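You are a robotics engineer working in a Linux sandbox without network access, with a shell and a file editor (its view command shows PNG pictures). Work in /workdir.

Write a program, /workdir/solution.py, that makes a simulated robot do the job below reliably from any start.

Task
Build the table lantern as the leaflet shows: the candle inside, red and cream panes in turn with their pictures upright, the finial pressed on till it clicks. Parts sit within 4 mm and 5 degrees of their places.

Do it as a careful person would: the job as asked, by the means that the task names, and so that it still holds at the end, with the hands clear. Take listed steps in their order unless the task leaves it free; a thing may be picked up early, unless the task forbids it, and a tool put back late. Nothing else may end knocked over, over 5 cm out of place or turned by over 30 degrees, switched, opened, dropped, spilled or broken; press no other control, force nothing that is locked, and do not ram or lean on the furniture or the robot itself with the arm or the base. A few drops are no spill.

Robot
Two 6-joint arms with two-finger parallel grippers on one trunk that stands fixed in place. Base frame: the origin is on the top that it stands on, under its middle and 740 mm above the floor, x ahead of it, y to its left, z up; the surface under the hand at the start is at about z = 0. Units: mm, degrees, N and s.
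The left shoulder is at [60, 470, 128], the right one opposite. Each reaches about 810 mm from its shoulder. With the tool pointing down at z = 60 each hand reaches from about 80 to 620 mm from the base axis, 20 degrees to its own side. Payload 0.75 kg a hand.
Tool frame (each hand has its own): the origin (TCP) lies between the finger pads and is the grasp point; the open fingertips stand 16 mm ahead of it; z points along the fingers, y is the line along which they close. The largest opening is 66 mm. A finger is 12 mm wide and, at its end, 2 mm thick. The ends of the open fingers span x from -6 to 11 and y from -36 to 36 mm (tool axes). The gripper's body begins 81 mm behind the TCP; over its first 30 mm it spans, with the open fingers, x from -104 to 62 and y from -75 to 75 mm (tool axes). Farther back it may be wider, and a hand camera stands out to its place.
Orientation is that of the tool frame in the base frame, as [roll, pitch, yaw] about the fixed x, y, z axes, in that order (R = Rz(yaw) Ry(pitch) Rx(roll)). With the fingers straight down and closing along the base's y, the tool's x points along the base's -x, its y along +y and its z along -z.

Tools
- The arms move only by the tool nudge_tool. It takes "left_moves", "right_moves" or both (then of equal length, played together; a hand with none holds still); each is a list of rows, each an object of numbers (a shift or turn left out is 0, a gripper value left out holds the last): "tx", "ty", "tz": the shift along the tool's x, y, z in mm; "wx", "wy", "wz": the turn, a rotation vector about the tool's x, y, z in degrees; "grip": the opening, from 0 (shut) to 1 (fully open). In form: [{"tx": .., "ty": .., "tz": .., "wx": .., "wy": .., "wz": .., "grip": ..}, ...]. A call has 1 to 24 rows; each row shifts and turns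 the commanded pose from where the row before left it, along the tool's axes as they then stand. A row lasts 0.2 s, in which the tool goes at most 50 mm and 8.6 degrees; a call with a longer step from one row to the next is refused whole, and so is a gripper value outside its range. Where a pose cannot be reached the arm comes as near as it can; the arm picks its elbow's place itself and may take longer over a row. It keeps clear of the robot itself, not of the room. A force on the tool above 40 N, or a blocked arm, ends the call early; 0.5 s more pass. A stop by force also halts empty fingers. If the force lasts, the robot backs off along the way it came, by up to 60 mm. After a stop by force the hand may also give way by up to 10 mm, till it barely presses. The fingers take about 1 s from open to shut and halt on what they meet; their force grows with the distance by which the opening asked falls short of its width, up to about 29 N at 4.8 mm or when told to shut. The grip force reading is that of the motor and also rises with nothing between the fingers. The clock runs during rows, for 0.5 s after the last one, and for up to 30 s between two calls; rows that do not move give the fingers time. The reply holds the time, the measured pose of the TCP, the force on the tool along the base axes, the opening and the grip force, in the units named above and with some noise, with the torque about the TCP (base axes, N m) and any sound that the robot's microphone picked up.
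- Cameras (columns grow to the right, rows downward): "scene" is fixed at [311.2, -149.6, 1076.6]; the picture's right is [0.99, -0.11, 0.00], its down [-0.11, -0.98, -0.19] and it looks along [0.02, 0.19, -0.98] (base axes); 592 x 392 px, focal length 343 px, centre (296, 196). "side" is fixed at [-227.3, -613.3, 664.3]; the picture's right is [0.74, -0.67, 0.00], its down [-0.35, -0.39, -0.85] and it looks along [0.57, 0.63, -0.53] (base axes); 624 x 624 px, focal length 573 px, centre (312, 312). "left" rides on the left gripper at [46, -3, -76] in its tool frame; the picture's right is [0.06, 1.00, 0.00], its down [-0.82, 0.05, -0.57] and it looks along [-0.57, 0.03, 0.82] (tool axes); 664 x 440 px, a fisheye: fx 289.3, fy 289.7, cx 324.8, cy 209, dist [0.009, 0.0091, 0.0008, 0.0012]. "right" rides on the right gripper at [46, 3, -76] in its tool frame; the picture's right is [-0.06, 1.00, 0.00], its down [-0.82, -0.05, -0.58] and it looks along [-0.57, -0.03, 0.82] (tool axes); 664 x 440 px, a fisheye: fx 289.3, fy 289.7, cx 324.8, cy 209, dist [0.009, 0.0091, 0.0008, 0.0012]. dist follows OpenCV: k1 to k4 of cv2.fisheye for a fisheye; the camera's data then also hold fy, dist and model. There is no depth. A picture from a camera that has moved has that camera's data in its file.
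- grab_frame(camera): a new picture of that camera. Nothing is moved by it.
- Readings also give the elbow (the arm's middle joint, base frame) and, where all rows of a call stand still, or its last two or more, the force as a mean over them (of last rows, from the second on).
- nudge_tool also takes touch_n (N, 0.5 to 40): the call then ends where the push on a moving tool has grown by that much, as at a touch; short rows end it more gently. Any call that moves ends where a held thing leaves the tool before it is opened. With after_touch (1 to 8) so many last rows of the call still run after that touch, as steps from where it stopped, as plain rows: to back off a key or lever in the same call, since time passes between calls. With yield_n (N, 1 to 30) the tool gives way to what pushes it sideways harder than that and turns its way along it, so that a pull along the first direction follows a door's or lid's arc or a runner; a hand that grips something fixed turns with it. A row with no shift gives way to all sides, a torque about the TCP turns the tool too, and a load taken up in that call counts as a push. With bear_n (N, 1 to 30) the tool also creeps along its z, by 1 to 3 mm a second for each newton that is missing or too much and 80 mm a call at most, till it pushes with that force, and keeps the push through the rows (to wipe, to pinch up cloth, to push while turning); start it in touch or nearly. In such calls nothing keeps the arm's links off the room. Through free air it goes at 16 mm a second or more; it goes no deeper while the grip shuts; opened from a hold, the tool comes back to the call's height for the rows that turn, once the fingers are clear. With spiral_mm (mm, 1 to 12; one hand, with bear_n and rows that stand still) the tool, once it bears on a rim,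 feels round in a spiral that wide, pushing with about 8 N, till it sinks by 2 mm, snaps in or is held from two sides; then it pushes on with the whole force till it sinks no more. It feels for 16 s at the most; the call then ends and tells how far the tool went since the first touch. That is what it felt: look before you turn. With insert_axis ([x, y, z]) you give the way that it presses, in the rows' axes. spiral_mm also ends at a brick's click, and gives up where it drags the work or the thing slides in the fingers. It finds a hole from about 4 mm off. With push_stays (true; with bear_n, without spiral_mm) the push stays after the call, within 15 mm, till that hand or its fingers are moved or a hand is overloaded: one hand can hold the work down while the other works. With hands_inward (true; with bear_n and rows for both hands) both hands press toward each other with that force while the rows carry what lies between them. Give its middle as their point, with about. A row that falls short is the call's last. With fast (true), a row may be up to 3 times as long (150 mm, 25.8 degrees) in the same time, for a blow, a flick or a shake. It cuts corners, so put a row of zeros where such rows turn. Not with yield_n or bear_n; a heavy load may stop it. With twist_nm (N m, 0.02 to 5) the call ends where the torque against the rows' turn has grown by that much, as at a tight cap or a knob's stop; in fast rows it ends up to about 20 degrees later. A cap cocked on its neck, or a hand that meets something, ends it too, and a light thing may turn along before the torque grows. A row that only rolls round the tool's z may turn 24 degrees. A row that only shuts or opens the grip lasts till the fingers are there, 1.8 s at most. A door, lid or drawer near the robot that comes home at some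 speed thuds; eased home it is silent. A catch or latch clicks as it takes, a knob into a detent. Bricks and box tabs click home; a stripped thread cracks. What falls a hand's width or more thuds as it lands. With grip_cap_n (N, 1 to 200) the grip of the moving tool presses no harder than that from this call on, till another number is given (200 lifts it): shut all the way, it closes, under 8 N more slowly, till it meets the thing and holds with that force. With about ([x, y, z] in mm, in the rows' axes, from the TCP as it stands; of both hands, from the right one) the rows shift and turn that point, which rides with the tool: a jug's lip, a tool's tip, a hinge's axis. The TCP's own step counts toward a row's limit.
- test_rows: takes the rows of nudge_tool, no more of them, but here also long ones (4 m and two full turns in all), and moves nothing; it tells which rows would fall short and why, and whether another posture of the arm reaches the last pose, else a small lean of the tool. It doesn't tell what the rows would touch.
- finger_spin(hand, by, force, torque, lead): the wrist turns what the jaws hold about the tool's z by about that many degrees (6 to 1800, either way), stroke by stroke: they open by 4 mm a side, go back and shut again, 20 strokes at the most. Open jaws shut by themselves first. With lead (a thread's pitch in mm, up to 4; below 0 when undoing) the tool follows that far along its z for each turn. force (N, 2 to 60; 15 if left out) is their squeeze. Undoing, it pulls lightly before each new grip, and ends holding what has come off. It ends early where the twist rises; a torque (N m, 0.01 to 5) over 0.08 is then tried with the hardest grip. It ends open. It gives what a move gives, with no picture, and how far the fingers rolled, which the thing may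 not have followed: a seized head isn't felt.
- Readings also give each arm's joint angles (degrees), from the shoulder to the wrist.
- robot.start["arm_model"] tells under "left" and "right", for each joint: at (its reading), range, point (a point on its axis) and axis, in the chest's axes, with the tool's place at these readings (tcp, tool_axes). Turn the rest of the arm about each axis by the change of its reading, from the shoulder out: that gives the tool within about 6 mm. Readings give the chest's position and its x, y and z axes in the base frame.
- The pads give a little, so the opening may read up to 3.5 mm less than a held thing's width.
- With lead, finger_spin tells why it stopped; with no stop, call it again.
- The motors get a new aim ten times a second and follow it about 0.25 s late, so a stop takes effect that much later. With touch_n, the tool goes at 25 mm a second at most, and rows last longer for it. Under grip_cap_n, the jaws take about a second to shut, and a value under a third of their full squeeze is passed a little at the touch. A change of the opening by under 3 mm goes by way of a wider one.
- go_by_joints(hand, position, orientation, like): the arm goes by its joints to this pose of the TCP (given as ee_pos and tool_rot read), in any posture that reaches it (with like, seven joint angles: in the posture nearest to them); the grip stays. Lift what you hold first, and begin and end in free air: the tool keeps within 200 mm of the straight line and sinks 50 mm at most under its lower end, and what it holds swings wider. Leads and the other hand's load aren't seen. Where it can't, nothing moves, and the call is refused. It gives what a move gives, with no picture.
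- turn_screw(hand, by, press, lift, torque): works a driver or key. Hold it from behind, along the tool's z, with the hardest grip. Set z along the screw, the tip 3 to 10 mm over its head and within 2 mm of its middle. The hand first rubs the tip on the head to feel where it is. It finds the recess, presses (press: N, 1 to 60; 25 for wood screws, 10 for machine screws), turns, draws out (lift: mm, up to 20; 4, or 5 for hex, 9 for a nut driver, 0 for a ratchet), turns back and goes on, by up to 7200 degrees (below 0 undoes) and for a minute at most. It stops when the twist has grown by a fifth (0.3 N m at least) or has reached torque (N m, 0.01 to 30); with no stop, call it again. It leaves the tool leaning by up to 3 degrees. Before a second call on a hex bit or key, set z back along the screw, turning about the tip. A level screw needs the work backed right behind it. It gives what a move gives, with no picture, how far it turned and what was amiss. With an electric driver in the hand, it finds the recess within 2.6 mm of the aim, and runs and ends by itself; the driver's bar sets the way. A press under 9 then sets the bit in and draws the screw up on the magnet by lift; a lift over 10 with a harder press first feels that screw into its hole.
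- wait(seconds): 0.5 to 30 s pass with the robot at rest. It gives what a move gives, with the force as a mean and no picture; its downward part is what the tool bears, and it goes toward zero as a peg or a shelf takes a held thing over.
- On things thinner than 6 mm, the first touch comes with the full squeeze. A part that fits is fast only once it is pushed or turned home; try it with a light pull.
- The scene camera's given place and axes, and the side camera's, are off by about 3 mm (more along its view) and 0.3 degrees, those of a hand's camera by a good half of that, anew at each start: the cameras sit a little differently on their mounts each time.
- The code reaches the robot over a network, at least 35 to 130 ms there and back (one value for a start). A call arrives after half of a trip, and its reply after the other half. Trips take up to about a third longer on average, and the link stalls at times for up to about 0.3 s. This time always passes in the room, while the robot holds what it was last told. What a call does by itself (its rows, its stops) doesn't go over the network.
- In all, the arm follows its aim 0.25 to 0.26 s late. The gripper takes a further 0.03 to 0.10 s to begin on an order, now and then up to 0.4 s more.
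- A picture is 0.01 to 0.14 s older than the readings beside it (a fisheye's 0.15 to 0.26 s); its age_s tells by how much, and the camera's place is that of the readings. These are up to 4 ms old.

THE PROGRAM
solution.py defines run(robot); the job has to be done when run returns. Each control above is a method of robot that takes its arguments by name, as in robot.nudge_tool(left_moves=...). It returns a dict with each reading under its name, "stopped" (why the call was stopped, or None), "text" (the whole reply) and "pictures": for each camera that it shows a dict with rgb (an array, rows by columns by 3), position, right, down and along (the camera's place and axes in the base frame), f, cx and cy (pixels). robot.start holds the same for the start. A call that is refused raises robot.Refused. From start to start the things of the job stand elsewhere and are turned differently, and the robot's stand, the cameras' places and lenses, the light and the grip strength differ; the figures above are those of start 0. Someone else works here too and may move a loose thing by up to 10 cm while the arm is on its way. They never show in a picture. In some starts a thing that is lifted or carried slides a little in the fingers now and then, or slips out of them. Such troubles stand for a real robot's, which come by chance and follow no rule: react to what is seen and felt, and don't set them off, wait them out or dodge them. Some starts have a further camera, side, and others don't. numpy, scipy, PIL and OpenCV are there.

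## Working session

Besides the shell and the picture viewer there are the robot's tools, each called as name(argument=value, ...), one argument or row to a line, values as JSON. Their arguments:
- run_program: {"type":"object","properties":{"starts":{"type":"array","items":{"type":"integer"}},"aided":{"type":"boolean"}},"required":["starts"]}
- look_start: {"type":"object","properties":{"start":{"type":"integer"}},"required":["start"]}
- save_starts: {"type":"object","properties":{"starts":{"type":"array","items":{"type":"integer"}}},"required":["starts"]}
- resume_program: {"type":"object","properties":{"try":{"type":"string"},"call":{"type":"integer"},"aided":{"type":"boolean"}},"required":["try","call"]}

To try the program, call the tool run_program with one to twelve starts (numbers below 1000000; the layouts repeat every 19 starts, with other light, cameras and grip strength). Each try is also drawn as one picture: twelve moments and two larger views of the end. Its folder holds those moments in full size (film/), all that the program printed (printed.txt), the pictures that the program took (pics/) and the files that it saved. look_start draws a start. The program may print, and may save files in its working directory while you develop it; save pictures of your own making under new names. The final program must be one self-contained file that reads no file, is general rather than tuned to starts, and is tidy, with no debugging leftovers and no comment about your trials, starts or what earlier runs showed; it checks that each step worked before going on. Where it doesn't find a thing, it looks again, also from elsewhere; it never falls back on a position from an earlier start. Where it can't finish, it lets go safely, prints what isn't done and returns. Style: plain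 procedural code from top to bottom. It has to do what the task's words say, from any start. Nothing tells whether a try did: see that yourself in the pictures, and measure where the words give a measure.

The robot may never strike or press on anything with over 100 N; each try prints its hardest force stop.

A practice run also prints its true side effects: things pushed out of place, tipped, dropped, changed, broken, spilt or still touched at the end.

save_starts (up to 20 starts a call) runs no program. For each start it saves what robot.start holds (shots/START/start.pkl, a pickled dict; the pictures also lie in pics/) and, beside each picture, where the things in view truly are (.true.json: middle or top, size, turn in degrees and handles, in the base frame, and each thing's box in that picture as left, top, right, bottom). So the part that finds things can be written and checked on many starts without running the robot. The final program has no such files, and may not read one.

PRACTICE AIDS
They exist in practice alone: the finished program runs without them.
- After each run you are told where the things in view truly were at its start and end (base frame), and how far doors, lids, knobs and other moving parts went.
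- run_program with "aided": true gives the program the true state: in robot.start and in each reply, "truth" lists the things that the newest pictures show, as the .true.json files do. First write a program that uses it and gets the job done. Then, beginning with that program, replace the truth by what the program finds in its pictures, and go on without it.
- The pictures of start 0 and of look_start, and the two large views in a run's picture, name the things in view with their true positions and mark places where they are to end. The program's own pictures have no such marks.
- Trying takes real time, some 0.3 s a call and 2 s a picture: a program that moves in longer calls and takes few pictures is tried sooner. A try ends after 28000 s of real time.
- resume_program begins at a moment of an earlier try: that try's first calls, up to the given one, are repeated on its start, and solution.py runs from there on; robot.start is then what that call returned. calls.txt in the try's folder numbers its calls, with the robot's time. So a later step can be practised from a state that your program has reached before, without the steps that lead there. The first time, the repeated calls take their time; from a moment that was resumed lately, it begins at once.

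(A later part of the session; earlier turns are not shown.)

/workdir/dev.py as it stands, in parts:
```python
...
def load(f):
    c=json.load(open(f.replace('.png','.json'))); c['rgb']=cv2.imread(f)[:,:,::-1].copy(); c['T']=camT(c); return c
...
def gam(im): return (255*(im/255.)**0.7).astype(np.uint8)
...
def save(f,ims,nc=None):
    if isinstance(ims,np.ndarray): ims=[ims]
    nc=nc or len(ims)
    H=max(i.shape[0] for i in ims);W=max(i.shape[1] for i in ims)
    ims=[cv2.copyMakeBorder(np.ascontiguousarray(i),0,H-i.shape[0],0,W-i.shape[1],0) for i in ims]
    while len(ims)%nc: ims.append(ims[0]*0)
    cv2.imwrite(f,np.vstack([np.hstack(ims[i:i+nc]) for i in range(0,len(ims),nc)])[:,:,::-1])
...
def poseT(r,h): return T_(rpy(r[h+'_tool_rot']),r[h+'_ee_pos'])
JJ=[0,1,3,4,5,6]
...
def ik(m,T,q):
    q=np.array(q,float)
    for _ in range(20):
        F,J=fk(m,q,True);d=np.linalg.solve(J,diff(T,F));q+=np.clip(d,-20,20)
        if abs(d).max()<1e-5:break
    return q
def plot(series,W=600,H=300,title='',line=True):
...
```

```bash
mkdir -p /workdir/src; cd /workdir; cat > src/a_geom.py <<'E'
"""Builds the table lantern: candle, red panes, cream panes, posts, roof, finial.

Poses are 4 x 4 matrices in mm; small motions are 6-vectors of a shift (mm) and a
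rotation vector (degrees). A part's own frame has its origin in the middle of its foot.
"""
import cv2
import numpy as np
from scipy import ndimage
from scipy.spatial import ConvexHull
from scipy.spatial.transform import Rotation

inv = np.linalg.inv
norm = np.linalg.norm
DEG = np.pi / 180


# ---------------------------------------------------------------- poses

def pose(shift=(0, 0, 0), turn=(0, 0, 0)):
    T = np.eye(4)
    T[:3, :3] = cv2.Rodrigues(np.array(turn, float) * DEG)[0]
    T[:3, 3] = shift
    return T


def flat(x, y, z=0.0, yaw=0.0):
    return pose((x, y, z), (0, 0, yaw))


def from_axes(axes, origin):
    u, _, v = np.linalg.svd(np.array(axes, float).T)
    T = pose(origin)
    T[:3, :3] = u @ v
    return T


def turn_of(R):
    return Rotation.from_matrix(R[:3, :3]).as_rotvec(degrees=True)


def motion(T):
    return np.r_[T[:3, 3], turn_of(T)]


def gap(A, B):
    """The shift and turn, in base axes, that take pose B to pose A."""
    return np.r_[A[:3, 3] - B[:3, 3], turn_of(A[:3, :3] @ B[:3, :3].T)]


def moved(T, d):
    """Pose T shifted and turned about its own origin by d, in base axes."""
    out = pose(T[:3, 3] + d[:3], d[3:])
    out[:3, :3] = out[:3, :3] @ T[:3, :3]
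    return out


def raised(T, dz):
    return pose((0, 0, dz)) @ T


def apply(T, points):
    return np.asarray(points, float) @ T[:3, :3].T + T[:3, 3]


def yaw_of(T):
    return np.arctan2(T[1, 0], T[0, 0]) / DEG


def lean_of(T):
    return np.arccos(np.clip(T[2, 2], -1, 1)) / DEG


def wrap(angle, period=360.0):
    return (angle + period / 2) % period - period / 2


def ring(radius, z, count=6, first=0.0):
    a = (first + np.arange(count) * 360.0 / count) * DEG
    return np.c_[radius * np.cos(a), radius * np.sin(a), np.full(count, float(z))]


def box(x0, x1, y0, y1, z0, z1):
    return np.array([(x, y, z) for x in (x0, x1) for y in (y0, y1) for z in (z0, z1)], float)


def solid(corners):
    """The planes (normal, offset) of a convex body."""
    return np.unique(ConvexHull(corners).equations.round(5), axis=0)


def hidden(eye, points, bodies):
    """Which points have one of the bodies, each (planes, pose), between them and the eye."""
    out = np.zeros(len(points), bool)
    for planes, T in bodies:
        planes = planes @ inv(T)
        start = planes[:, :3] @ eye + planes[:, 3]
        rate = (points - eye) @ planes[:, :3].T
        t = -start / np.where(np.abs(rate) < 1e-9, 1e-9, rate)
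        enter = np.where(rate < 0, t, 0).max(1)
        leave = np.where(rate >= 0, t, 1).min(1)
        out |= (enter < leave) & (enter < 1)
    return out


E
cat > src/b_cam.py <<'E'
# ---------------------------------------------------------------- cameras

def make_view(picture):
    """A picture with its lens and its camera's pose as given."""
    rgb = np.asarray(picture['rgb'])
    view = dict(T=from_axes([picture['right'], picture['down'], picture['along']], picture['position']),
                f=np.array([picture['f'], picture.get('fy', picture['f'])], float),
                centre=np.array([picture['cx'], picture['cy']], float),
                fisheye=picture.get('model') == 'fisheye', dist=np.array(picture.get('dist', [0.0] * 4), float),
                rgb=cv2.GaussianBlur(rgb.astype(np.float32), (0, 0), 0.6), blocks=[])
    return view


def bent(view, angle):
    k, a2 = view['dist'], angle * angle
    return 1 + a2 * (k[0] + a2 * (k[1] + a2 * (k[2] + a2 * k[3])))


def project(view, points):
    X = (points - view['T'][:3, 3]) @ view['T'][:3, :3]
    if view['fisheye']:
        r = np.hypot(X[..., 0], X[..., 1]) + 1e-9
        angle = np.arctan2(r, X[..., 2])
        scale = angle * bent(view, angle) / r
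    else:
        scale = 1 / np.maximum(X[..., 2], 1e-3)
    return X[..., :2] * scale[..., None] * view['f'] + view['centre']


def rays(view, pixels):
    xy = (np.asarray(pixels, float) - view['centre']) / view['f']
    r = norm(xy, axis=-1) + 1e-9
    angle = r if view['fisheye'] else np.arctan(r)
    if view['fisheye']:
        for _ in range(6):
            angle = r / bent(view, angle)
    d = np.concatenate([xy * (np.sin(angle) / r)[..., None], np.cos(angle)[..., None]], -1)
    return d @ view['T'][:3, :3].T


def on_level(view, pixels, z):
    d = rays(view, pixels)
    return view['T'][:3, 3] + d * ((z - view['T'][2, 3]) / np.minimum(d[..., 2], -1e-3))[..., None]


def in_picture(view, pixels, margin=4):
    rows, columns = view['rgb'].shape[:2]
    inside = ((pixels > margin) & (pixels < (columns - 1 - margin, rows - 1 - margin))).all(-1)
    if view['fisheye']:
        inside &= norm(pixels - view['centre'], axis=-1) < 0.49 * columns - margin
    return inside


def in_sight(view, points, bodies=()):
    return in_picture(view, project(view, points)) & ~hidden(view['T'][:3, 3], points, view['blocks'] + list(bodies))


def sample(image, pixels):
    shape = pixels.shape[:-1]
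    grid = pixels.reshape(-1, 2).astype(np.float32)
    grid = np.concatenate([grid, np.zeros((-len(grid) % 1000 or 1000, 2), np.float32)]).reshape(-1, 1000, 2)
    values = cv2.remap(image, grid, None, cv2.INTER_LINEAR, borderMode=cv2.BORDER_REPLICATE)
    return values.reshape((-1,) + image.shape[2:])[:int(np.prod(shape))].reshape(shape + image.shape[2:])


E
cat > src/c_fit.py <<'E'
# ---------------------------------------------------------------- fitting outlines to pictures
# An outline is a function of the eye's place in the part's frame. It gives the visible edges as
# rows of nine numbers: a point, the edge's direction there, and a direction towards its darker
# side (zero where either side may be the darker).

def edge_line(a, b, dark=(0, 0, 0), step=2.5, trim=1.5):
    a, b = np.array(a, float), np.array(b, float)
    length = norm(b - a)
    count = max(1, int(round((length - 2 * trim) / step)) + 1)
    at = np.linspace(trim, length - trim, count) if count > 1 else np.array([length / 2])
    along = (b - a) / length
    return np.c_[a + at[:, None] * along, np.tile(np.r_[along, dark], (count, 1))]


def edge_circle(radius, z, count, dark=0.0):
    """dark is 1 where the outside is the darker, -1 where the inside is."""
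    out = ring(1, 0, count)
    return np.c_[ring(radius, z, count), ring(1, 0, count, 90), dark * out]


def placed_edges(T, edges):
    R = T[:3, :3].T
    return np.c_[apply(T, edges[:, :3]), edges[:, 3:6] @ R, edges[:, 6:9] @ R]


def visible_edges(view, outline, T, bodies):
    edges = outline(apply(inv(T), view['T'][:3, 3]))
    return edges[in_sight(view, apply(T, edges[:, :3]), bodies)]


def drawn_edges(view, edges, T):
    """Pixels of the edges, their normals in the picture, and the sign of the step in brightness."""
    edges = placed_edges(T, edges)
    pixels = project(view, edges[:, :3])
    along = project(view, edges[:, :3] + 0.2 * edges[:, 3:6]) - pixels
    normal = np.c_[-along[:, 1], along[:, 0]] / (norm(along, axis=1)[:, None] + 1e-9)
    dark = project(view, edges[:, :3] + 0.2 * edges[:, 6:9]) - pixels
    return pixels, normal, -np.sign((dark * normal).sum(1).round(6))


def edge_profiles(view, pixels, normal, sign, reach):
    """How clear an edge there is at each half pixel along the normals, from 0 to 1."""
    offsets = np.arange(-2 * np.ceil(reach) - 2, 2 * np.ceil(reach) + 3) / 2
    across = np.c_[normal[:, 1], -normal[:, 0]]
    line = pixels[:, None] + offsets[None, :, None] * normal[:, None]
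    colour = sum(sample(view['rgb'], line + k * across[:, None]) for k in (-1, 0, 1)) / 3
    step = colour[:, 2:] - colour[:, :-2]
    size = norm(step, axis=2)
    size = np.where(sign[:, None] * step.sum(2) < 0, 0.0, size)
    level = 3.0 + 0.07 * colour[:, 1:-1].mean(2)
    return offsets[1:-1], size, size ** 2 / (size ** 2 + level ** 2)


def nearest_edges(view, pixels, normal, sign, reach):
    """Offset along the normal and clearness of the best edge within reach of each pixel."""
    offsets, size, clear = edge_profiles(view, pixels, normal, sign, reach)
    peak = (size[:, 1:-1] >= size[:, :-2]) & (size[:, 1:-1] > size[:, 2:])
    worth = peak * clear[:, 1:-1] * np.exp(-0.5 * (offsets[1:-1] / (0.8 * reach)) ** 2)
    k, rows = worth.argmax(1) + 1, np.arange(len(pixels))
    a, b, c = size[rows, k - 1], size[rows, k], size[rows, k + 1]
    fine = np.clip(0.5 * (c - a) / np.maximum(2 * b - a - c, 1e-6), -0.5, 0.5)
    found = worth.max(1) > 0
    return offsets[k] + 0.5 * fine, np.where(found & (clear[rows, k] > 0.25), clear[rows, k], 0.0)


def pixel_rates(view, edges, T, normal):
    """How far each edge moves along its normal for each of six small motions of the part."""
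    points = apply(T, edges[:, :3])
    here = project(view, points)
    slope = np.stack([((project(view, points + 0.1 * e) - here) * normal).sum(1) / 0.1 for e in np.eye(3)], 1)
    return np.c_[slope, np.cross(points - T[:3, 3], slope) * DEG]


def ridge_maps(view):
    """For each of twelve directions, how clear an edge across it each pixel has, plain and signed."""
    if 'ridges' not in view:
        rgb = cv2.GaussianBlur(view['rgb'], (0, 0), 0.5)
        gx, gy = cv2.Sobel(rgb, -1, 1, 0, scale=0.125), cv2.Sobel(rgb, -1, 0, 1, scale=0.125)
        xx, xy, yy = (gx * gx).sum(2), (gx * gy).sum(2), (gy * gy).sum(2)
        level = (4.0 + 0.08 * rgb.mean(2)) ** 2
        plain, rising, falling = [], [], []
        for a in np.arange(12) * 15 * DEG:
            c, s = np.float32(np.cos(a)), np.float32(np.sin(a))
            across = c * c * xx + 2 * c * s * xy + s * s * yy
            clear = np.maximum(across - 2 * (xx + yy - across), 0) / (xx + yy + level)
            up = c * gx.sum(2) + s * gy.sum(2) > 0
            plain.append(clear)
            rising.append(clear * up)
            falling.append(clear * ~up)
        view['ridges'] = np.array([falling, plain, rising], np.float32)
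    return view['ridges']


def edge_scores(view, pixels, normal, sign):
    """Mean clearness of edges for many tries at once; pixels is tries by edges by 2."""
    maps = ridge_maps(view)
    k = np.round(np.arctan2(normal[:, 1], normal[:, 0]) / DEG / 15).astype(int) % 24
    kind = (np.where(k < 12, sign, -sign) + 1).astype(int)
    column = np.clip(pixels[..., 0] + 0.5, 0, maps.shape[3] - 1).astype(int)
    row = np.clip(pixels[..., 1] + 0.5, 0, maps.shape[2] - 1).astype(int)
    return maps[kind, k % 12, row, column].mean(-1)


def rough_poses(view, outline, T, spread, bodies, keep=4, tries=6000):
    """The best few of many poses around T. The columns of spread are motions of one sigma."""
    edges = visible_edges(view, outline, T, bodies)
    if len(edges) < 12:
        return [T]
    edges = edges[np.linspace(0, len(edges) - 1, min(len(edges), 160)).astype(int)]
    pixels, normal, sign = drawn_edges(view, edges, T)
    rate = np.stack([pixel_rates(view, edges, T, np.tile(e, (len(edges), 1))) @ spread for e in np.eye(2)], 1)
    sizes, axes = np.linalg.eigh(np.einsum('nak,nal->kl', rate, rate) / len(edges))
    finer = axes * np.minimum(1, 1.5 / np.sqrt(np.maximum(sizes, 1e-9)))
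    random = np.random.default_rng(0)
    z = random.standard_normal((tries, spread.shape[1])) * 1.2
    z[0] = 0
    for width in (2.0, 1.0, 0.5, 0.0):
        score = edge_scores(view, pixels + np.einsum('nak,tk->tna', rate, z), normal, sign)
        z = z[np.argsort(-(score - 0.004 * (z * z).sum(1)))]
        if width:
            z = np.r_[z[:60], np.repeat(z[:60], 25, 0) + width * random.standard_normal((1500, len(sizes))) @ finer.T]
    best = []
    for candidate in z[:600]:
        if all(norm(rate @ (candidate - other), axis=1).mean() > 2.5 for other in best):
            best.append(candidate)
            if len(best) == keep:
                break
    return [moved(T, spread @ b) for b in best]


def refine(views, outline, T, prior, spread, bodies, reaches=(3.5, 2.5, 1.8, 1.5)):
    """Pulls the outline onto the pictures' edges. Gives the pose, the share of edges met and more."""
    z = np.linalg.lstsq(spread, gap(T, prior), rcond=None)[0]
    result = dict(T=T, share=0.0, count=0, score=0.0, spread=spread)
    for reach in reaches:
        rates, offsets, clear = [], [], []
        for view in views:
            edges = visible_edges(view, outline, T, bodies)
            if len(edges):
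                pixels, normal, sign = drawn_edges(view, edges, T)
                offset, clearness = nearest_edges(view, pixels, normal, sign, reach)
                rates.append(pixel_rates(view, edges, T, normal) @ spread)
                offsets.append(offset)
                clear.append(clearness)
        if sum(map(len, offsets)) < 8:
            return result
        rates, offsets, clear = np.concatenate(rates), np.concatenate(offsets), np.concatenate(clear)
        step = np.zeros(len(z))
        for cut in (1.3 * reach, reach, 0.8 * reach):
            weight = clear * np.maximum(1 - ((offsets - rates @ step) / cut) ** 2, 0) ** 2
            knowledge = (rates.T * weight) @ rates + np.eye(len(z))
            step = np.linalg.solve(knowledge, (rates.T * weight) @ offsets - z)
        z = z + step
        T = moved(prior, spread @ z)
    met = clear * np.exp(-0.5 * ((offsets - rates @ step) / 0.7) ** 2)
    return dict(T=T, share=(met > 0.25).mean(), count=len(met), score=met.mean() - 0.004 * z @ z,
                spread=spread @ np.linalg.cholesky(inv(knowledge)))


def fit(views, outline, T, spread, bodies=(), search=True):
    """The pose near T at which the outline best meets the pictures' edges."""
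    starts = [T] + (rough_poses(views[0], outline, T, spread, bodies) if search else [])
    return max((refine(views, outline, start, T, spread, bodies) for start in starts), key=lambda r: r['score'])


def spread_of(shift, turn, T=None, about=None):
    """Motions of one sigma of the part at T: shifts along the base axes, turns about a point."""
    spread = np.diag(np.r_[np.broadcast_to(shift, 3), np.broadcast_to(turn, 3)].astype(float))
    if about is not None:
        spread[:3, 3:] = np.cross(spread[3:, 3:].T * DEG, T[:3, 3] - about).T
    return spread


E
cat > src/d_parts.py <<'E'
# ---------------------------------------------------------------- the parts' shapes

DECK = 26.0
PLINTH_RADIUS, FLANGE_RADIUS, FLANGE_TOP = 82.0, 88.0, 8.0
HOLE_RING, HOLE_RADIUS, WELL_RADIUS = 66.0, 4.6, 19.75
SLOT_RING, SLOT_HALF_LENGTH, SLOT_HALF_WIDTH = 57.16, 25.5, 2.9
FLOOR = 12.0

FINGER = [solid([(9, -0.7, 17.5), (-3, -0.7, 17.5), (9, 3, 17.5), (-3, 3, 17.5),
                 (18, 0.5, -33), (-18, 0.5, -33), (18, 24, -31), (-18, 24, -31)]),
          solid(np.r_[box(-18, 18, 0.5, 24, -34, -31), box(-29, 29, 3, 28, -56, -44), box(-29, 29, 3, 45, -80, -70)])]


def finger_bodies(tool, opening):
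    sides = [tool @ np.diag([1, s, 1, 1]) @ pose((0, opening / 2, 0)) for s in (1, -1)]
    return [(piece, side) for side in sides for piece in FINGER]


def cavity_rims():
    """The rims of the slots, the holes and the well, each with a test for being inside it."""
    rims = []
    a, b = SLOT_HALF_WIDTH, SLOT_HALF_LENGTH
    slot = np.concatenate([edge_line((s * a, -b, 0), (s * a, b, 0), (-s, 0, 0)) for s in (1, -1)]
                          + [edge_line((-a, s * b, 0), (a, s * b, 0), (0, -s, 0), 1.2) for s in (1, -1)])
    for k in range(6):
        rims.append((flat(0, 0, DECK, 30 + 60 * k) @ flat(SLOT_RING, 0), slot,
                     lambda p: np.minimum(a - np.abs(p[:, 0]), b - np.abs(p[:, 1]))))
        rims.append((flat(0, 0, DECK, 60 * k) @ flat(HOLE_RING, 0), edge_circle(HOLE_RADIUS, 0, 14, -1),
                     lambda p: HOLE_RADIUS - norm(p[:, :2], axis=1)))
    rims.append((flat(0, 0, DECK), edge_circle(WELL_RADIUS, 0, 40, -1), lambda p: WELL_RADIUS - norm(p[:, :2], axis=1)))
    return rims


def prism_edges(radius, z, dark=0.0):
    corners = ring(radius, z)
    return np.concatenate([edge_line(corners[k], corners[(k + 1) % 6], dark * ring(1, 0, 6, 30)[k], 3.5, 3) for k in range(6)])


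RIMS = cavity_rims()
DECK_EDGES = prism_edges(PLINTH_RADIUS, DECK)
FOOT_EDGES = prism_edges(FLANGE_RADIUS, 0)


def plinth_outline(eye):
    """Rims count where a broad band of dark wall or of gold floor lies next to them."""
    edges = []
    clear = 0.009 * norm(eye - (0, 0, DECK))
    for T, rim, inside in RIMS:
        seen_from = apply(inv(T), eye)
        floors = []
        for depth in (0.15, clear):
            p = rim[:, :3] + depth * rim[:, 6:9]
            floors.append(inside(p + (p - seen_from) * (DECK - FLOOR) / max(seen_from[2], 1.0)))
        wall = (floors[0] < 0) & (floors[1] < 0)
        gold = (floors[0] > 0) & (floors[1] > 0)
        edges.append(placed_edges(T, np.r_[rim[wall], rim[gold] * [1, 1, 1, 1, 1, 1, -1, -1, -1]]))
    outward = np.cross(DECK_EDGES[:, 3:6], (0, 0, 1))
    slope = ((eye - DECK_EDGES[:, :3]) * outward).sum(1) / max(eye[2] - DECK, 1.0)
    flange = (FLANGE_RADIUS - PLINTH_RADIUS) * 0.866 + slope * (DECK - FLANGE_TOP)
    edges.append(DECK_EDGES[(flange < 0) | (slope * (DECK - FLANGE_TOP) > clear)])
    return np.concatenate(edges)


E
cat > mk.py <<'E'
import sys,glob
fs=sorted(glob.glob('/workdir/src/[a-y]_*.py'))
src=''.join(open(f).read() for f in fs)
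open('/workdir/core.py','w').write(src)
if len(sys.argv)>1: open('/workdir/solution.py','w').write(src+''.join(open(a).read() for a in sys.argv[1:]))
E
python3 mk.py; cat > dv.py <<'E'
from core import *
import core,pickle,json,glob,os,time,sys
from dev import gam,grid,save,plot,poseT,JJ
from scipy.optimize import least_squares
np.set_printoptions(precision=2,suppress=True,linewidth=220)
def loadpic(f):
    c=json.load(open(f.replace('.png','.json'))); c['rgb']=cv2.imread(f)[:,:,::-1].copy(); return c
def show(view,items,s=2,boxp=None,pad=15,bodies=()):
    "items: (outline,T) pairs or point arrays"
    P=[]
    for it in items:
        if isinstance(it,tuple):
            e=visible_edges(view,it[0],it[1],it[2] if len(it)>2 else bodies);P.append(project(view,apply(it[1],e[:,:3])))
        else: P.append(project(view,it))
    im=gam(np.clip(view['rgb'],0,255))
    if boxp is None:
        A=np.concatenate(P) if P else np.zeros((0,2))
        boxp=(0,0,im.shape[1],im.shape[0]) if len(A)==0 else (max(0,int(A[:,0].min())-pad),max(0,int(A[:,1].min())-pad),int(A[:,0].max())+pad,int(A[:,1].max())+pad)
    x0,y0,x1,y1=boxp
    im=cv2.resize(im[y0:y1,x0:x1],None,fx=s,fy=s,interpolation=cv2.INTER_CUBIC)
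    for uv,col in zip(P,[(0,255,0),(0,255,255),(255,0,255),(255,255,0)]*9):
        for u,v in uv:
            if abs(u)<5000 and abs(v)<5000: cv2.circle(im,(int(((u-x0+.5)*s-.5)*8),int(((v-y0+.5)*s-.5)*8)),4,col,-1,cv2.LINE_AA,3)
    return im
def rect(view,T,a,b,ra,rb,s=5,step=10):
    A,B=np.meshgrid(np.arange(ra[0]*s,ra[1]*s)/s,np.arange(rb[0]*s,rb[1]*s)/s)
    X=apply(T,A[...,None]*np.array(a,float)+B[...,None]*np.array(b,float))
    im=np.clip(cv2.remap(view['rgb'],project(view,X).astype(np.float32),None,cv2.INTER_CUBIC),0,255)
    return grid(im,ra,rb,s,step)
E
cat > /tmp/a.py <<'E'
import sys;sys.path.insert(0,'/workdir')
from dv import *
L=pickle.load(open('runs/003_start14/log.pkl','rb'))
W=flat(184,33,0,-25);out=[];ims=[]
for i,l in enumerate(L):
    if 'pics' not in l: continue
    h=l['h'];v=make_view(l['pics'][h]);M=poseT(l['r'],h);v['blocks']=finger_bodies(M,l['r'][h+'_width'])
    t=time.time();r=fit([v],plinth_outline,W,spread_of(4,2,W,v['T'][:3,3]));t=time.time()-t
    true=W@inv(r['T'])@M
    if not l['tag'].startswith('st') or i%12==0: print(i,l['tag'],'%.2f %d %.2fs'%(r['share'],r['count'],t),gap(true,M),np.sqrt((r['spread']**2).sum(1)))
    l['fit']=r;l['true']=true
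    if i in(2,100,105,110,128,129): ims.append(show(v,[(plinth_outline,r['T'])],2.5))
save('v/a.png',ims,3)
pickle.dump(L,open('/tmp/L3.pkl','wb'))
E
python3 /tmp/a.py
```

```text
2 go 0.94 257 0.29s [ 4.09 10.97  9.55  3.5   0.01 -3.14] [0.17 0.13 0.35 0.39 0.44 0.12]
36 stair1 0.90 272 0.20s [ 4.25 11.28  0.67  3.43  0.15 -3.2 ] [0.14 0.11 0.27 0.32 0.37 0.1 ]
48 stair1 0.94 268 0.20s [ 4.12 11.32  0.56  3.56  0.14 -3.15] [0.15 0.13 0.31 0.34 0.39 0.11]
60 stair1 0.93 271 0.19s [ 4.39 11.09  0.45  3.57  0.05 -3.14] [0.15 0.09 0.26 0.35 0.4  0.1 ]
99 poses 0.88 224 0.19s [ 3.07  9.42 -4.6   4.42 -0.08 -2.99] [0.24 0.16 0.44 0.6  0.62 0.14]
100 poses 0.87 269 0.19s [ 4.21 10.78  7.25  3.83  0.05 -3.11] [0.16 0.09 0.28 0.42 0.44 0.11]
101 poses 0.74 254 0.18s [ 3.82  9.91 -1.74  4.41 -0.65 -1.98] [0.18 0.21 0.37 0.64 0.6  0.17]
102 poses 0.94 288 0.19s [ 7.03 11.4   6.95  3.56  0.29 -3.11] [0.1  0.11 0.19 0.35 0.34 0.1 ]
103 poses 0.74 309 0.23s [ 6.06 10.54 -0.93  3.95 -0.98 -2.07] [0.14 0.18 0.3  0.53 0.56 0.14]
104 poses 0.89 321 0.20s [ 9.35 11.65  5.17  3.63  0.53 -3.1 ] [0.07 0.11 0.16 0.3  0.29 0.09]
105 poses 0.74 313 0.20s [ 7.66 10.65 -1.3   3.52 -1.01 -2.24] [0.14 0.15 0.27 0.5  0.57 0.15]
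106 poses 0.87 322 0.20s [11.19 10.25  5.7   3.87  0.36 -3.1 ] [0.07 0.09 0.15 0.31 0.31 0.11]
107 poses 0.72 311 0.20s [ 4.22 10.07 -2.33  4.04 -0.81 -3.99] [0.14 0.18 0.29 0.54 0.55 0.14]
108 poses 0.89 322 0.20s [ 9.44 11.72  5.07  3.65  0.4  -3.12] [0.07 0.11 0.16 0.31 0.29 0.09]
109 poses 0.78 269 0.19s [ 3.57  9.75  1.23  4.47 -0.43 -2.93] [0.18 0.19 0.32 0.62 0.59 0.16]
110 poses 0.88 305 0.20s [ 6.59 11.22  4.92  3.53  0.53 -3.22] [0.1  0.1  0.18 0.34 0.33 0.1 ]
111 poses 0.87 238 0.19s [ 3.62  7.6  -1.11  4.13  0.1  -3.83] [0.23 0.14 0.38 0.57 0.61 0.14]
112 poses 0.93 256 0.20s [ 4.34 10.59  5.33  3.81 -0.01 -3.15] [0.15 0.08 0.26 0.38 0.41 0.11]
113 poses 0.92 196 0.18s [ 3.11  6.99 -0.79  4.05  0.04 -4.02] [0.22 0.18 0.45 0.67 0.67 0.17]
114 poses 0.99 226 0.21s [ 4.15  9.18  6.78  3.85  0.2  -3.26] [0.16 0.13 0.34 0.52 0.52 0.13]
115 poses 0.81 186 0.20s [ 3.47  8.16  0.09  3.76 -0.15 -3.45] [0.17 0.27 0.64 0.69 0.71 0.17]
116 poses 0.89 221 0.20s [ 5.23  8.5   7.2   3.95  0.2  -3.21] [0.09 0.18 0.39 0.51 0.53 0.13]
117 poses 0.93 197 0.18s [ 2.    8.43 -1.72  4.14 -0.17 -2.51] [0.23 0.19 0.49 0.67 0.68 0.18]
118 poses 0.91 238 0.20s [ 3.55  9.36  6.33  3.75  0.11 -3.18] [0.16 0.13 0.35 0.53 0.53 0.14]
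120 grip 0.94 198 0.20s [ 2.81  8.89  1.25  4.15 -0.14 -2.95] [0.24 0.2  0.51 0.58 0.61 0.17]
121 grip 0.94 200 0.19s [ 2.84  8.71  1.13  4.18 -0.15 -2.96] [0.23 0.2  0.49 0.58 0.61 0.17]
122 grip 0.95 198 0.20s [ 2.85  8.97  1.14  4.14 -0.15 -2.95] [0.24 0.2  0.51 0.58 0.61 0.17]
123 grip 0.95 198 0.20s [ 2.75  9.    1.19  4.12 -0.16 -2.95] [0.23 0.2  0.51 0.58 0.61 0.17]
124 grip 0.94 198 0.20s [ 2.84  8.92  1.17  4.14 -0.14 -2.96] [0.24 0.2  0.51 0.58 0.61 0.17]
126 back 0.99 164 0.17s [-5.41  4.06  2.33  0.06  2.81 -3.39] [1.04 2.1  1.91 0.36 0.56 0.33]
128 back 0.94 495 0.19s [ 0.66  7.09  1.75  1.71  3.11 -1.75] [0.76 1.07 0.71 0.18 0.16 0.24]
129 side 0.96 477 0.17s [ 6.8  -2.48  0.53 -1.36 -2.5   3.81] [0.14 0.92 0.61 0.17 0.17 0.2 ]
130 side 0.95 529 0.19s [-1.63 -1.74  0.44 -3.21 -3.91  6.25] [0.11 0.66 0.22 0.11 0.11 0.2 ]
132 side 0.98 122 0.18s [-2.2   2.72  0.7  -2.73 -3.34  5.83] [0.51 2.69 1.28 0.54 0.43 0.42]
133 side 0.21 182 0.17s [-1.    1.43  0.03 -0.11  0.16  0.2 ] [1.15 3.26 1.44 0.64 0.59 0.55]
```

View /workdir/v/a.png

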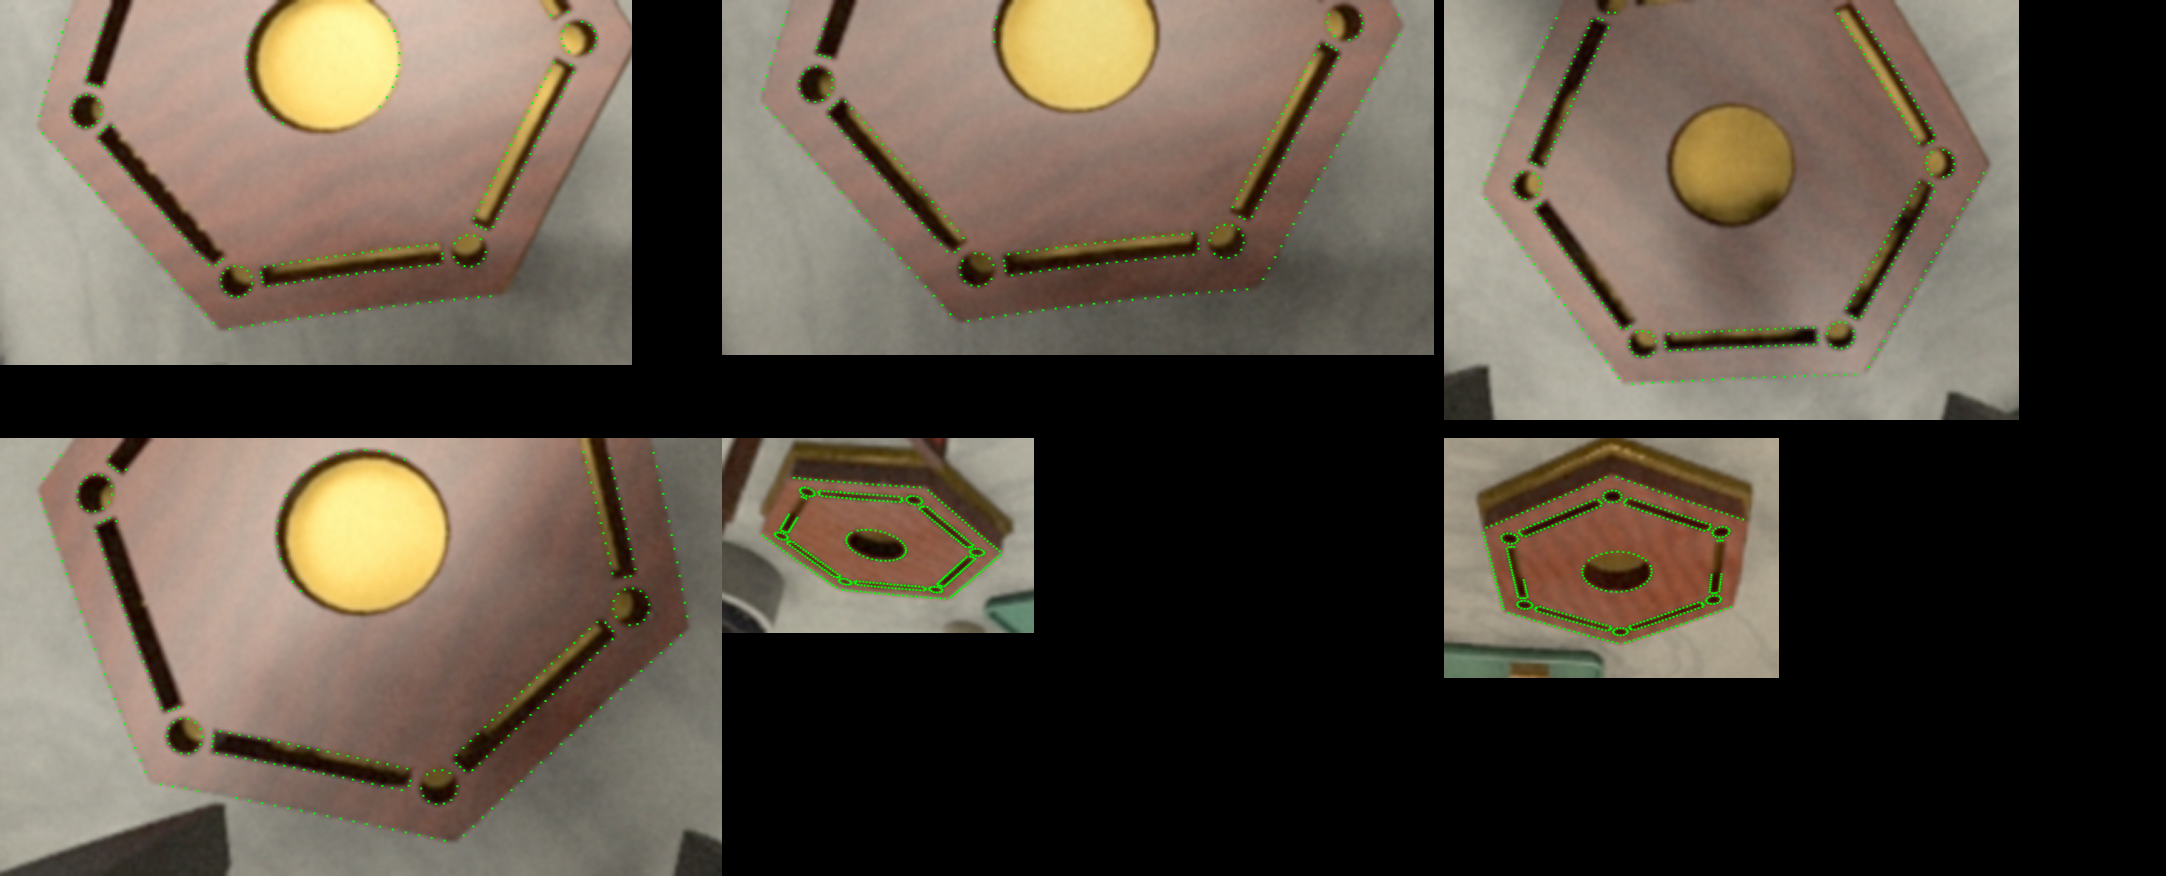

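```bash
cd /workdir; cat > /tmp/a.py <<'E'
import sys;sys.path.insert(0,'/workdir')
from dv import *
from dev import ik
L=pickle.load(open('/tmp/L3.pkl','rb'));S=pickle.load(open('shots/14/start.pkl','rb'))
t=[];G=[];D=[];QM=[]
for i,l in enumerate(L):
    if 'pics' not in l or not l['tag'].startswith('st'): continue
    h=l['h'];M=poseT(l['r'],h);m=S['arm_model'][h];q=np.array(l['r'][h+'_joint angles'])[JJ]
    t.append(i);G.append(gap(l['true'],M));D.append(ik(m,l['true'],q)-ik(m,M,q));QM.append(ik(m,M,q))
G,D,QM=map(np.array,(G,D,QM))
save('v/a.png',[plot([(t,G[:,j]-G[:,j].mean()) for j in range(3)],900,300,'xyz'),plot([(t,G[:,j]-G[:,j].mean()) for j in range(3,6)],900,300,'rot')]+[plot([(t,D[:,j]-D[:,j].mean()),(t,(QM[:,j]-QM[:,j].mean())*.3)],900,200,'j%d %.2f'%(j,D[:,j].mean())) for j in range(6)],2)
print([ (l['pics'][l['h']]['age_s']) for l in L[99:119]])
E
python3 /tmp/a.py
```

```text
[0.213, 0.201, 0.213, 0.201, 0.19, 0.201, 0.19, 0.201, 0.213, 0.201, 0.21, 0.188, 0.22, 0.195, 0.207, 0.218, 0.207, 0.208, 0.207, 0.195]
```

View /workdir/v/a.png

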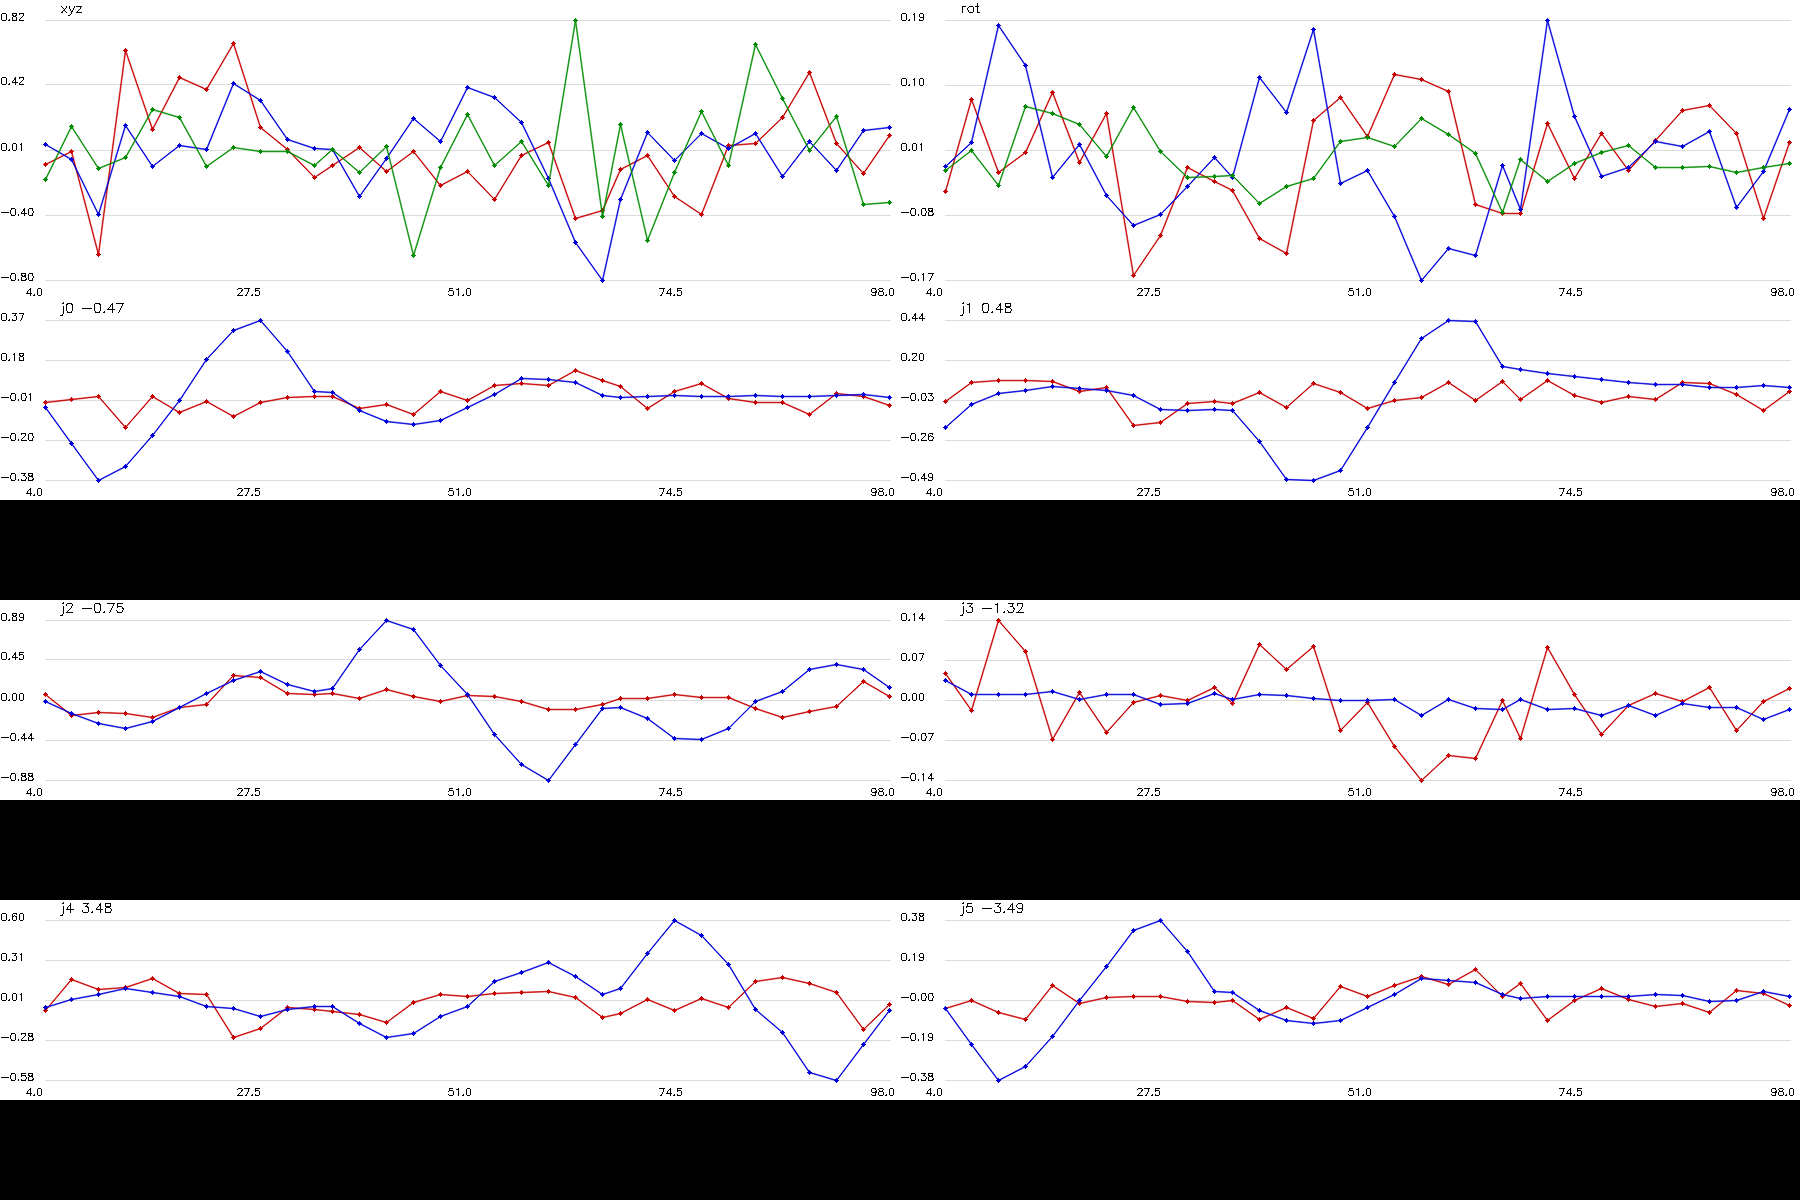

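```bash
cd /workdir; cat > src/e_kin.py <<'E'
# ---------------------------------------------------------------- the arms' kinematics

JOINTS = [0, 1, 3, 4, 5, 6]


def make_chain(start, side):
    model = start['arm_model'][side]
    chest = from_axes(start['chest axes'], start['chest position'])
    axes = np.array(model['axis'], float)[JOINTS] @ chest[:3, :3].T
    return dict(axes=axes / norm(axes, axis=1)[:, None], points=apply(chest, np.array(model['point'])[JOINTS]),
                at=np.array(model['at'], float)[JOINTS], range=np.array(model['range'], float)[JOINTS],
                tool=chest @ from_axes(model['tool_axes'], model['tcp']))


def links(chain, q):
    """The tool's pose, and the joints' axes and points, at the joint angles q."""
    T, axes, points = np.eye(4), np.empty((6, 3)), np.empty((6, 3))
    for j in range(6):
        axes[j], points[j] = T[:3, :3] @ chain['axes'][j], T[:3, :3] @ chain['points'][j] + T[:3, 3]
        step = pose(turn=chain['axes'][j] * (q[j] - chain['at'][j]))
        step[:3, 3] = chain['points'][j] - step[:3, :3] @ chain['points'][j]
        T = T @ step
    return T @ chain['tool'], axes, points


def forward(chain, q):
    return links(chain, q)[0]


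def joint_rates(chain, q, point=None):
    """The tool's pose, and the motion of a point on it for a degree of each joint."""
    T, axes, points = links(chain, q)
    point = T[:3, 3] if point is None else point
    return T, np.r_[np.cross(axes, point - points).T * DEG, axes.T]


def solve(chain, T, q):
    """The joint angles near q that put the tool at T, or None."""
    q = np.array(q, float)
    for _ in range(30):
        here, rates = joint_rates(chain, q)
        miss = gap(T, here)
        if np.abs(miss).max() < 2e-3:
            return q
        step = np.linalg.solve(rates.T @ rates + 1e-4 * np.eye(6), rates.T @ miss)
        q += step / max(1, np.abs(step).max() / 20)
    return None


def grip_pose(position, yaw, pitch=0.0):
    """The tool pointing down, its camera behind it as seen along yaw, its tip pitched ahead."""
    return flat(*position, yaw) @ pose(turn=(0, 180 - pitch, 0))


def rows_between(A, B, stride=40.0, swing=7.0):
    turn = turn_of(inv(A) @ B)
    shift = B[:3, 3] - A[:3, 3]
    count = int(max(1, np.ceil(norm(shift) / stride), np.ceil(norm(turn) / swing)))
    rows = []
    for k in range(count):
        step = (A @ pose(turn=turn * k / count))[:3, :3].T @ shift / count
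        rows.append(dict(zip(('tx', 'ty', 'tz', 'wx', 'wy', 'wz'), map(float, np.r_[step, turn / count]))))
    return rows


def read_pose(reply, side):
    T = pose(reply[side + '_ee_pos'])
    T[:3, :3] = Rotation.from_euler('xyz', reply[side + '_tool_rot'], degrees=True).as_matrix()
    return T


E
cat > /tmp/exp.py <<'E'
import pickle
np.set_printoptions(precision=2,suppress=True,linewidth=200)
def run(robot):
    r=robot.start
    log=[]
    cmd={h:read_pose(r,h) for h in('left','right')}
    ch={h:make_chain(r,h) for h in cmd}
    tag=['']
    def go(h,T,still=0):
        nonlocal r
        rw=rows_between(cmd[h],T)+[dict(tx=0.0)]*still
        while rw:
            r=robot.nudge_tool(**{h+'_moves':rw[:24]}); rw=rw[24:]
        cmd[h]=T
        if r['stopped'] or norm(gap(read_pose(r,h),T)[:3])>20: print(tag[0],h,T[:3,3],'err',gap(read_pose(r,h),T),r['stopped'])
        log.append(dict(tag=tag[0],h=h,cmd=T,r=r))
    def pic(h,p,yaw,pitch=0):
        go(h,grip_pose(p,yaw,pitch),3)
        g=robot.grab_frame(camera=h); log[-1].setdefault('pics',{}).update(g['pictures'])
    h='left'
    tag[0]='rack'
    for a in [((200,310,230),0),((240,310,170),0),((200,260,170),0,10),((300,310,170),0),((346,220,160),0,-10),((400,310,200),0),((436,400,160),0),((330,330,200),-60),((330,330,200),-100),((300,280,220),50),((300,250,200),-30,20),((130,310,160),0,25),((150,310,150),0,0)]: pic(h,*a)
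    tag[0]='plinth'
    go(h,grip_pose((150,310,230),0))
    for a in [((230,100,220),0),((200,40,150),0,-10),((200,40,100),0,-20),((170,30,90),-30,-20),((180,20,160),-80,10),((140,90,130),-60,20),((170,30,140),-130),((200,40,160),-30),((200,90,160),40,0),((190,90,160),80),((220,60,160),0,15)]: pic(h,*a)
    tag[0]='fine'
    go(h,grip_pose((230,50,140),0))
    q=solve(ch[h],cmd[h],np.array(r[h+'_joint angles'])[JOINTS])
    for j,big in ((0,.4),(1,1.5),(2,1.0),(3,1.5),(4,1.0)):
        tag[0]='fine%d'%j
        q[j]+=big;go(h,forward(ch[h],q))
        for k in range(24): q[j]+=0.03;go(h,forward(ch[h],q))
        q[j]-=big;go(h,forward(ch[h],q))
        for k in range(16): q[j]-=0.06;go(h,forward(ch[h],q))
    go(h,grip_pose((230,50,230),0));go(h,grip_pose((230,350,250),0))
    h='right';tag[0]='right'
    for a in [((380,-300,200),0),((400,-230,150),0,-10),((373,-230,110),60),((300,-250,90),20,40),((280,-260,40),20,65),((280,-260,150),20,30),((200,-150,200),0),((150,-148,120),60,-10),((130,-220,60),70,40),((130,-220,150),70,20),((184,-20,170),90),((190,0,130),30,-10),((200,-30,150),120,10),((290,-20,130),60,30),((350,20,60),60,40),((350,20,150),60,40)]: pic(h,*a)
    pickle.dump(log,open('log.pkl','wb'))
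E
python3 mk.py /tmp/exp.py
```

```text
(no output)
```

run_program(
  starts=[14],
  aided=true,
)

```text
start 14: the program ran to its end; ended at 267 s after 295 calls; force stops 0; side effects: none; picture: runs/004_start14/film.png
truly, at the start (base frame, mm): lantern plinth middle [184.0, 33.0, 13.0], turned -25.0 degrees; battery candle middle [143.0, -148.0, 38.0], turned 14.0 degrees; lantern post middle [241.0, 422.0, 69.0], turned -90.0 degrees; red pane middle [346.0, 400.0, 62.0], turned -90.0 degrees; lantern post middle [241.0, 377.0, 69.0], turned -90.0 degrees; cream pane middle [436.0, 400.0, 62.0], turned -90.0 degrees; lantern post middle [241.0, 332.0, 69.0], turned -90.0 degrees; red pane middle [346.0, 310.0, 62.0], turned -90.0 degrees; lantern post middle [241.0, 287.0, 69.0], turned -90.0 degrees; cream pane middle [436.0, 310.0, 62.0], turned -90.0 degrees; lantern post middle [241.0, 242.0, 69.0], turned -90.0 degrees; red pane middle [346.0, 220.0, 62.0], turned -90.0 degrees; lantern post middle [241.0, 197.0, 69.0], turned -90.0 degrees; cream pane middle [436.0, 220.0, 62.0], turned -90.0 degrees; lantern roof middle [373.0, -230.0, 41.0], turned -90.0 degrees; brass finial middle [388.0, 76.0, 20.0], turned 88.0 degrees
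truly, at the end (base frame, mm): lantern plinth middle [184.0, 33.0, 13.0], turned -25.0 degrees; battery candle middle [143.0, -148.0, 38.0], turned 14.0 degrees; lantern post middle [241.0, 422.0, 69.0], turned -90.0 degrees; red pane middle [346.0, 400.0, 62.0], turned -90.0 degrees; lantern post middle [241.0, 377.0, 69.0], turned -90.0 degrees; cream pane middle [436.0, 400.0, 62.0], turned -90.0 degrees; lantern post middle [241.0, 332.0, 69.0], turned -90.0 degrees; red pane middle [346.0, 310.0, 62.0], turned -90.0 degrees; lantern post middle [241.0, 287.0, 69.0], turned -90.0 degrees; cream pane middle [436.0, 310.0, 62.0], turned -90.0 degrees; lantern post middle [241.0, 242.0, 69.0], turned -90.0 degrees; red pane middle [346.0, 220.0, 62.0], turned -90.0 degrees; lantern post middle [241.0, 197.0, 69.0], turned -90.0 degrees; cream pane middle [436.0, 220.0, 62.0], turned -90.0 degrees; lantern roof middle [373.0, -230.0, 41.0], turned -90.0 degrees; brass finial middle [388.0, 76.0, 20.0], turned 88.0 degrees
left [231.34  53.92 143.15] err [ 12.66 -16.32  -2.45   0.69   1.24  -2.51] None
fine4 left [231.3   54.02 143.15] err [ 12.8  -16.42  -2.45   0.66   1.23  -2.51] None
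fine4 left [231.26  54.12 143.16] err [ 12.84 -16.52  -2.36   0.63   1.22  -2.51] None
fine4 left [231.22  54.21 143.16] err [ 12.88 -16.61  -2.36   0.6    1.21  -2.51] None
fine4 left [231.18  54.31 143.16] err [ 12.82 -16.51  -2.36   0.57   1.2   -2.51] None
fine4 left [231.14  54.41 143.16] err [ 12.86 -16.41  -2.06   0.65   1.19  -2.51] None
fine4 left [231.1   54.5  143.16] err [ 12.8  -16.    -2.06   0.72   1.28  -2.51] None
fine4 left [231.06  54.6  143.16] err [ 12.84 -16.2   -1.96   0.69   1.27  -2.51] None
fine4 left [231.02  54.7  143.16] err [ 12.88 -16.3   -1.86   0.66   1.25  -2.51] None
fine4 left [230.98  54.79 143.17] err [ 12.92 -16.29  -1.87   0.63   1.24  -2.51] None
fine4 left [230.94  54.89 143.17] err [ 12.96 -16.39  -1.87   0.61   1.23  -2.51] None
fine4 left [230.9   54.99 143.17] err [ 12.6  -16.09  -1.97   0.78   1.22  -2.51] None
fine4 left [230.86  55.08 143.17] err [ 12.74 -16.18  -1.87   0.75   1.21  -2.51] None
fine4 left [230.82  55.18 143.17] err [ 12.78 -16.28  -1.87   0.72   1.2   -2.51] None
fine4 left [230.78  55.28 143.18] err [ 12.82 -16.38  -1.78   0.69   1.19  -2.51] None
fine4 left [230.74  55.37 143.18] err [ 12.86 -16.47  -1.78   0.67   1.18  -2.51] None
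fine4 left [230.7   55.47 143.18] err [ 12.9  -16.57  -1.68   0.64   1.16  -2.51] None
fine4 left [230.66  55.57 143.18] err [ 12.94 -16.67  -1.68   0.61   1.15  -2.51] None
fine4 left [230.62  55.66 143.18] err [ 12.98 -16.76  -1.68   0.58   1.14  -2.51] None
fine4 left [232.74  50.5  143.14] err [ 13.16 -15.7   -0.54   0.97   1.14  -2.5 ] None
fine4 left [232.82  50.31 143.14] err [ 13.08 -15.61  -0.64   0.92   1.16  -2.5 ] None
fine4 left [232.89  50.12 143.14] err [ 13.01 -15.42  -0.64   0.98   1.18  -2.5 ] None
fine4 left [232.97  49.92 143.15] err [ 13.53 -16.32  -1.05   0.73   1.11  -2.5 ] None
fine4 left [233.05  49.73 143.15] err [ 13.45 -16.03  -1.15   0.79   1.13  -2.5 ] None
fine4 left [233.13  49.54 143.15] err [ 13.37 -15.84  -1.25   0.84   1.15  -2.5 ] None
fine4 left [233.21  49.34 143.15] err [ 13.29 -15.64  -1.25   0.9    1.17  -2.5 ] None
fine4 left [230.  50. 230.] err [ 15.6  -15.8    0.5    0.42   0.99  -2.8 ] None
fine4 left [230. 350. 250.] err [ 30.3  -16.8    3.5    0.03   1.4   -2.7 ] None
right right [350.  20. 150.] err [  1.6   -3.7  -20.6   -2.6    0.49   0.01] None
```

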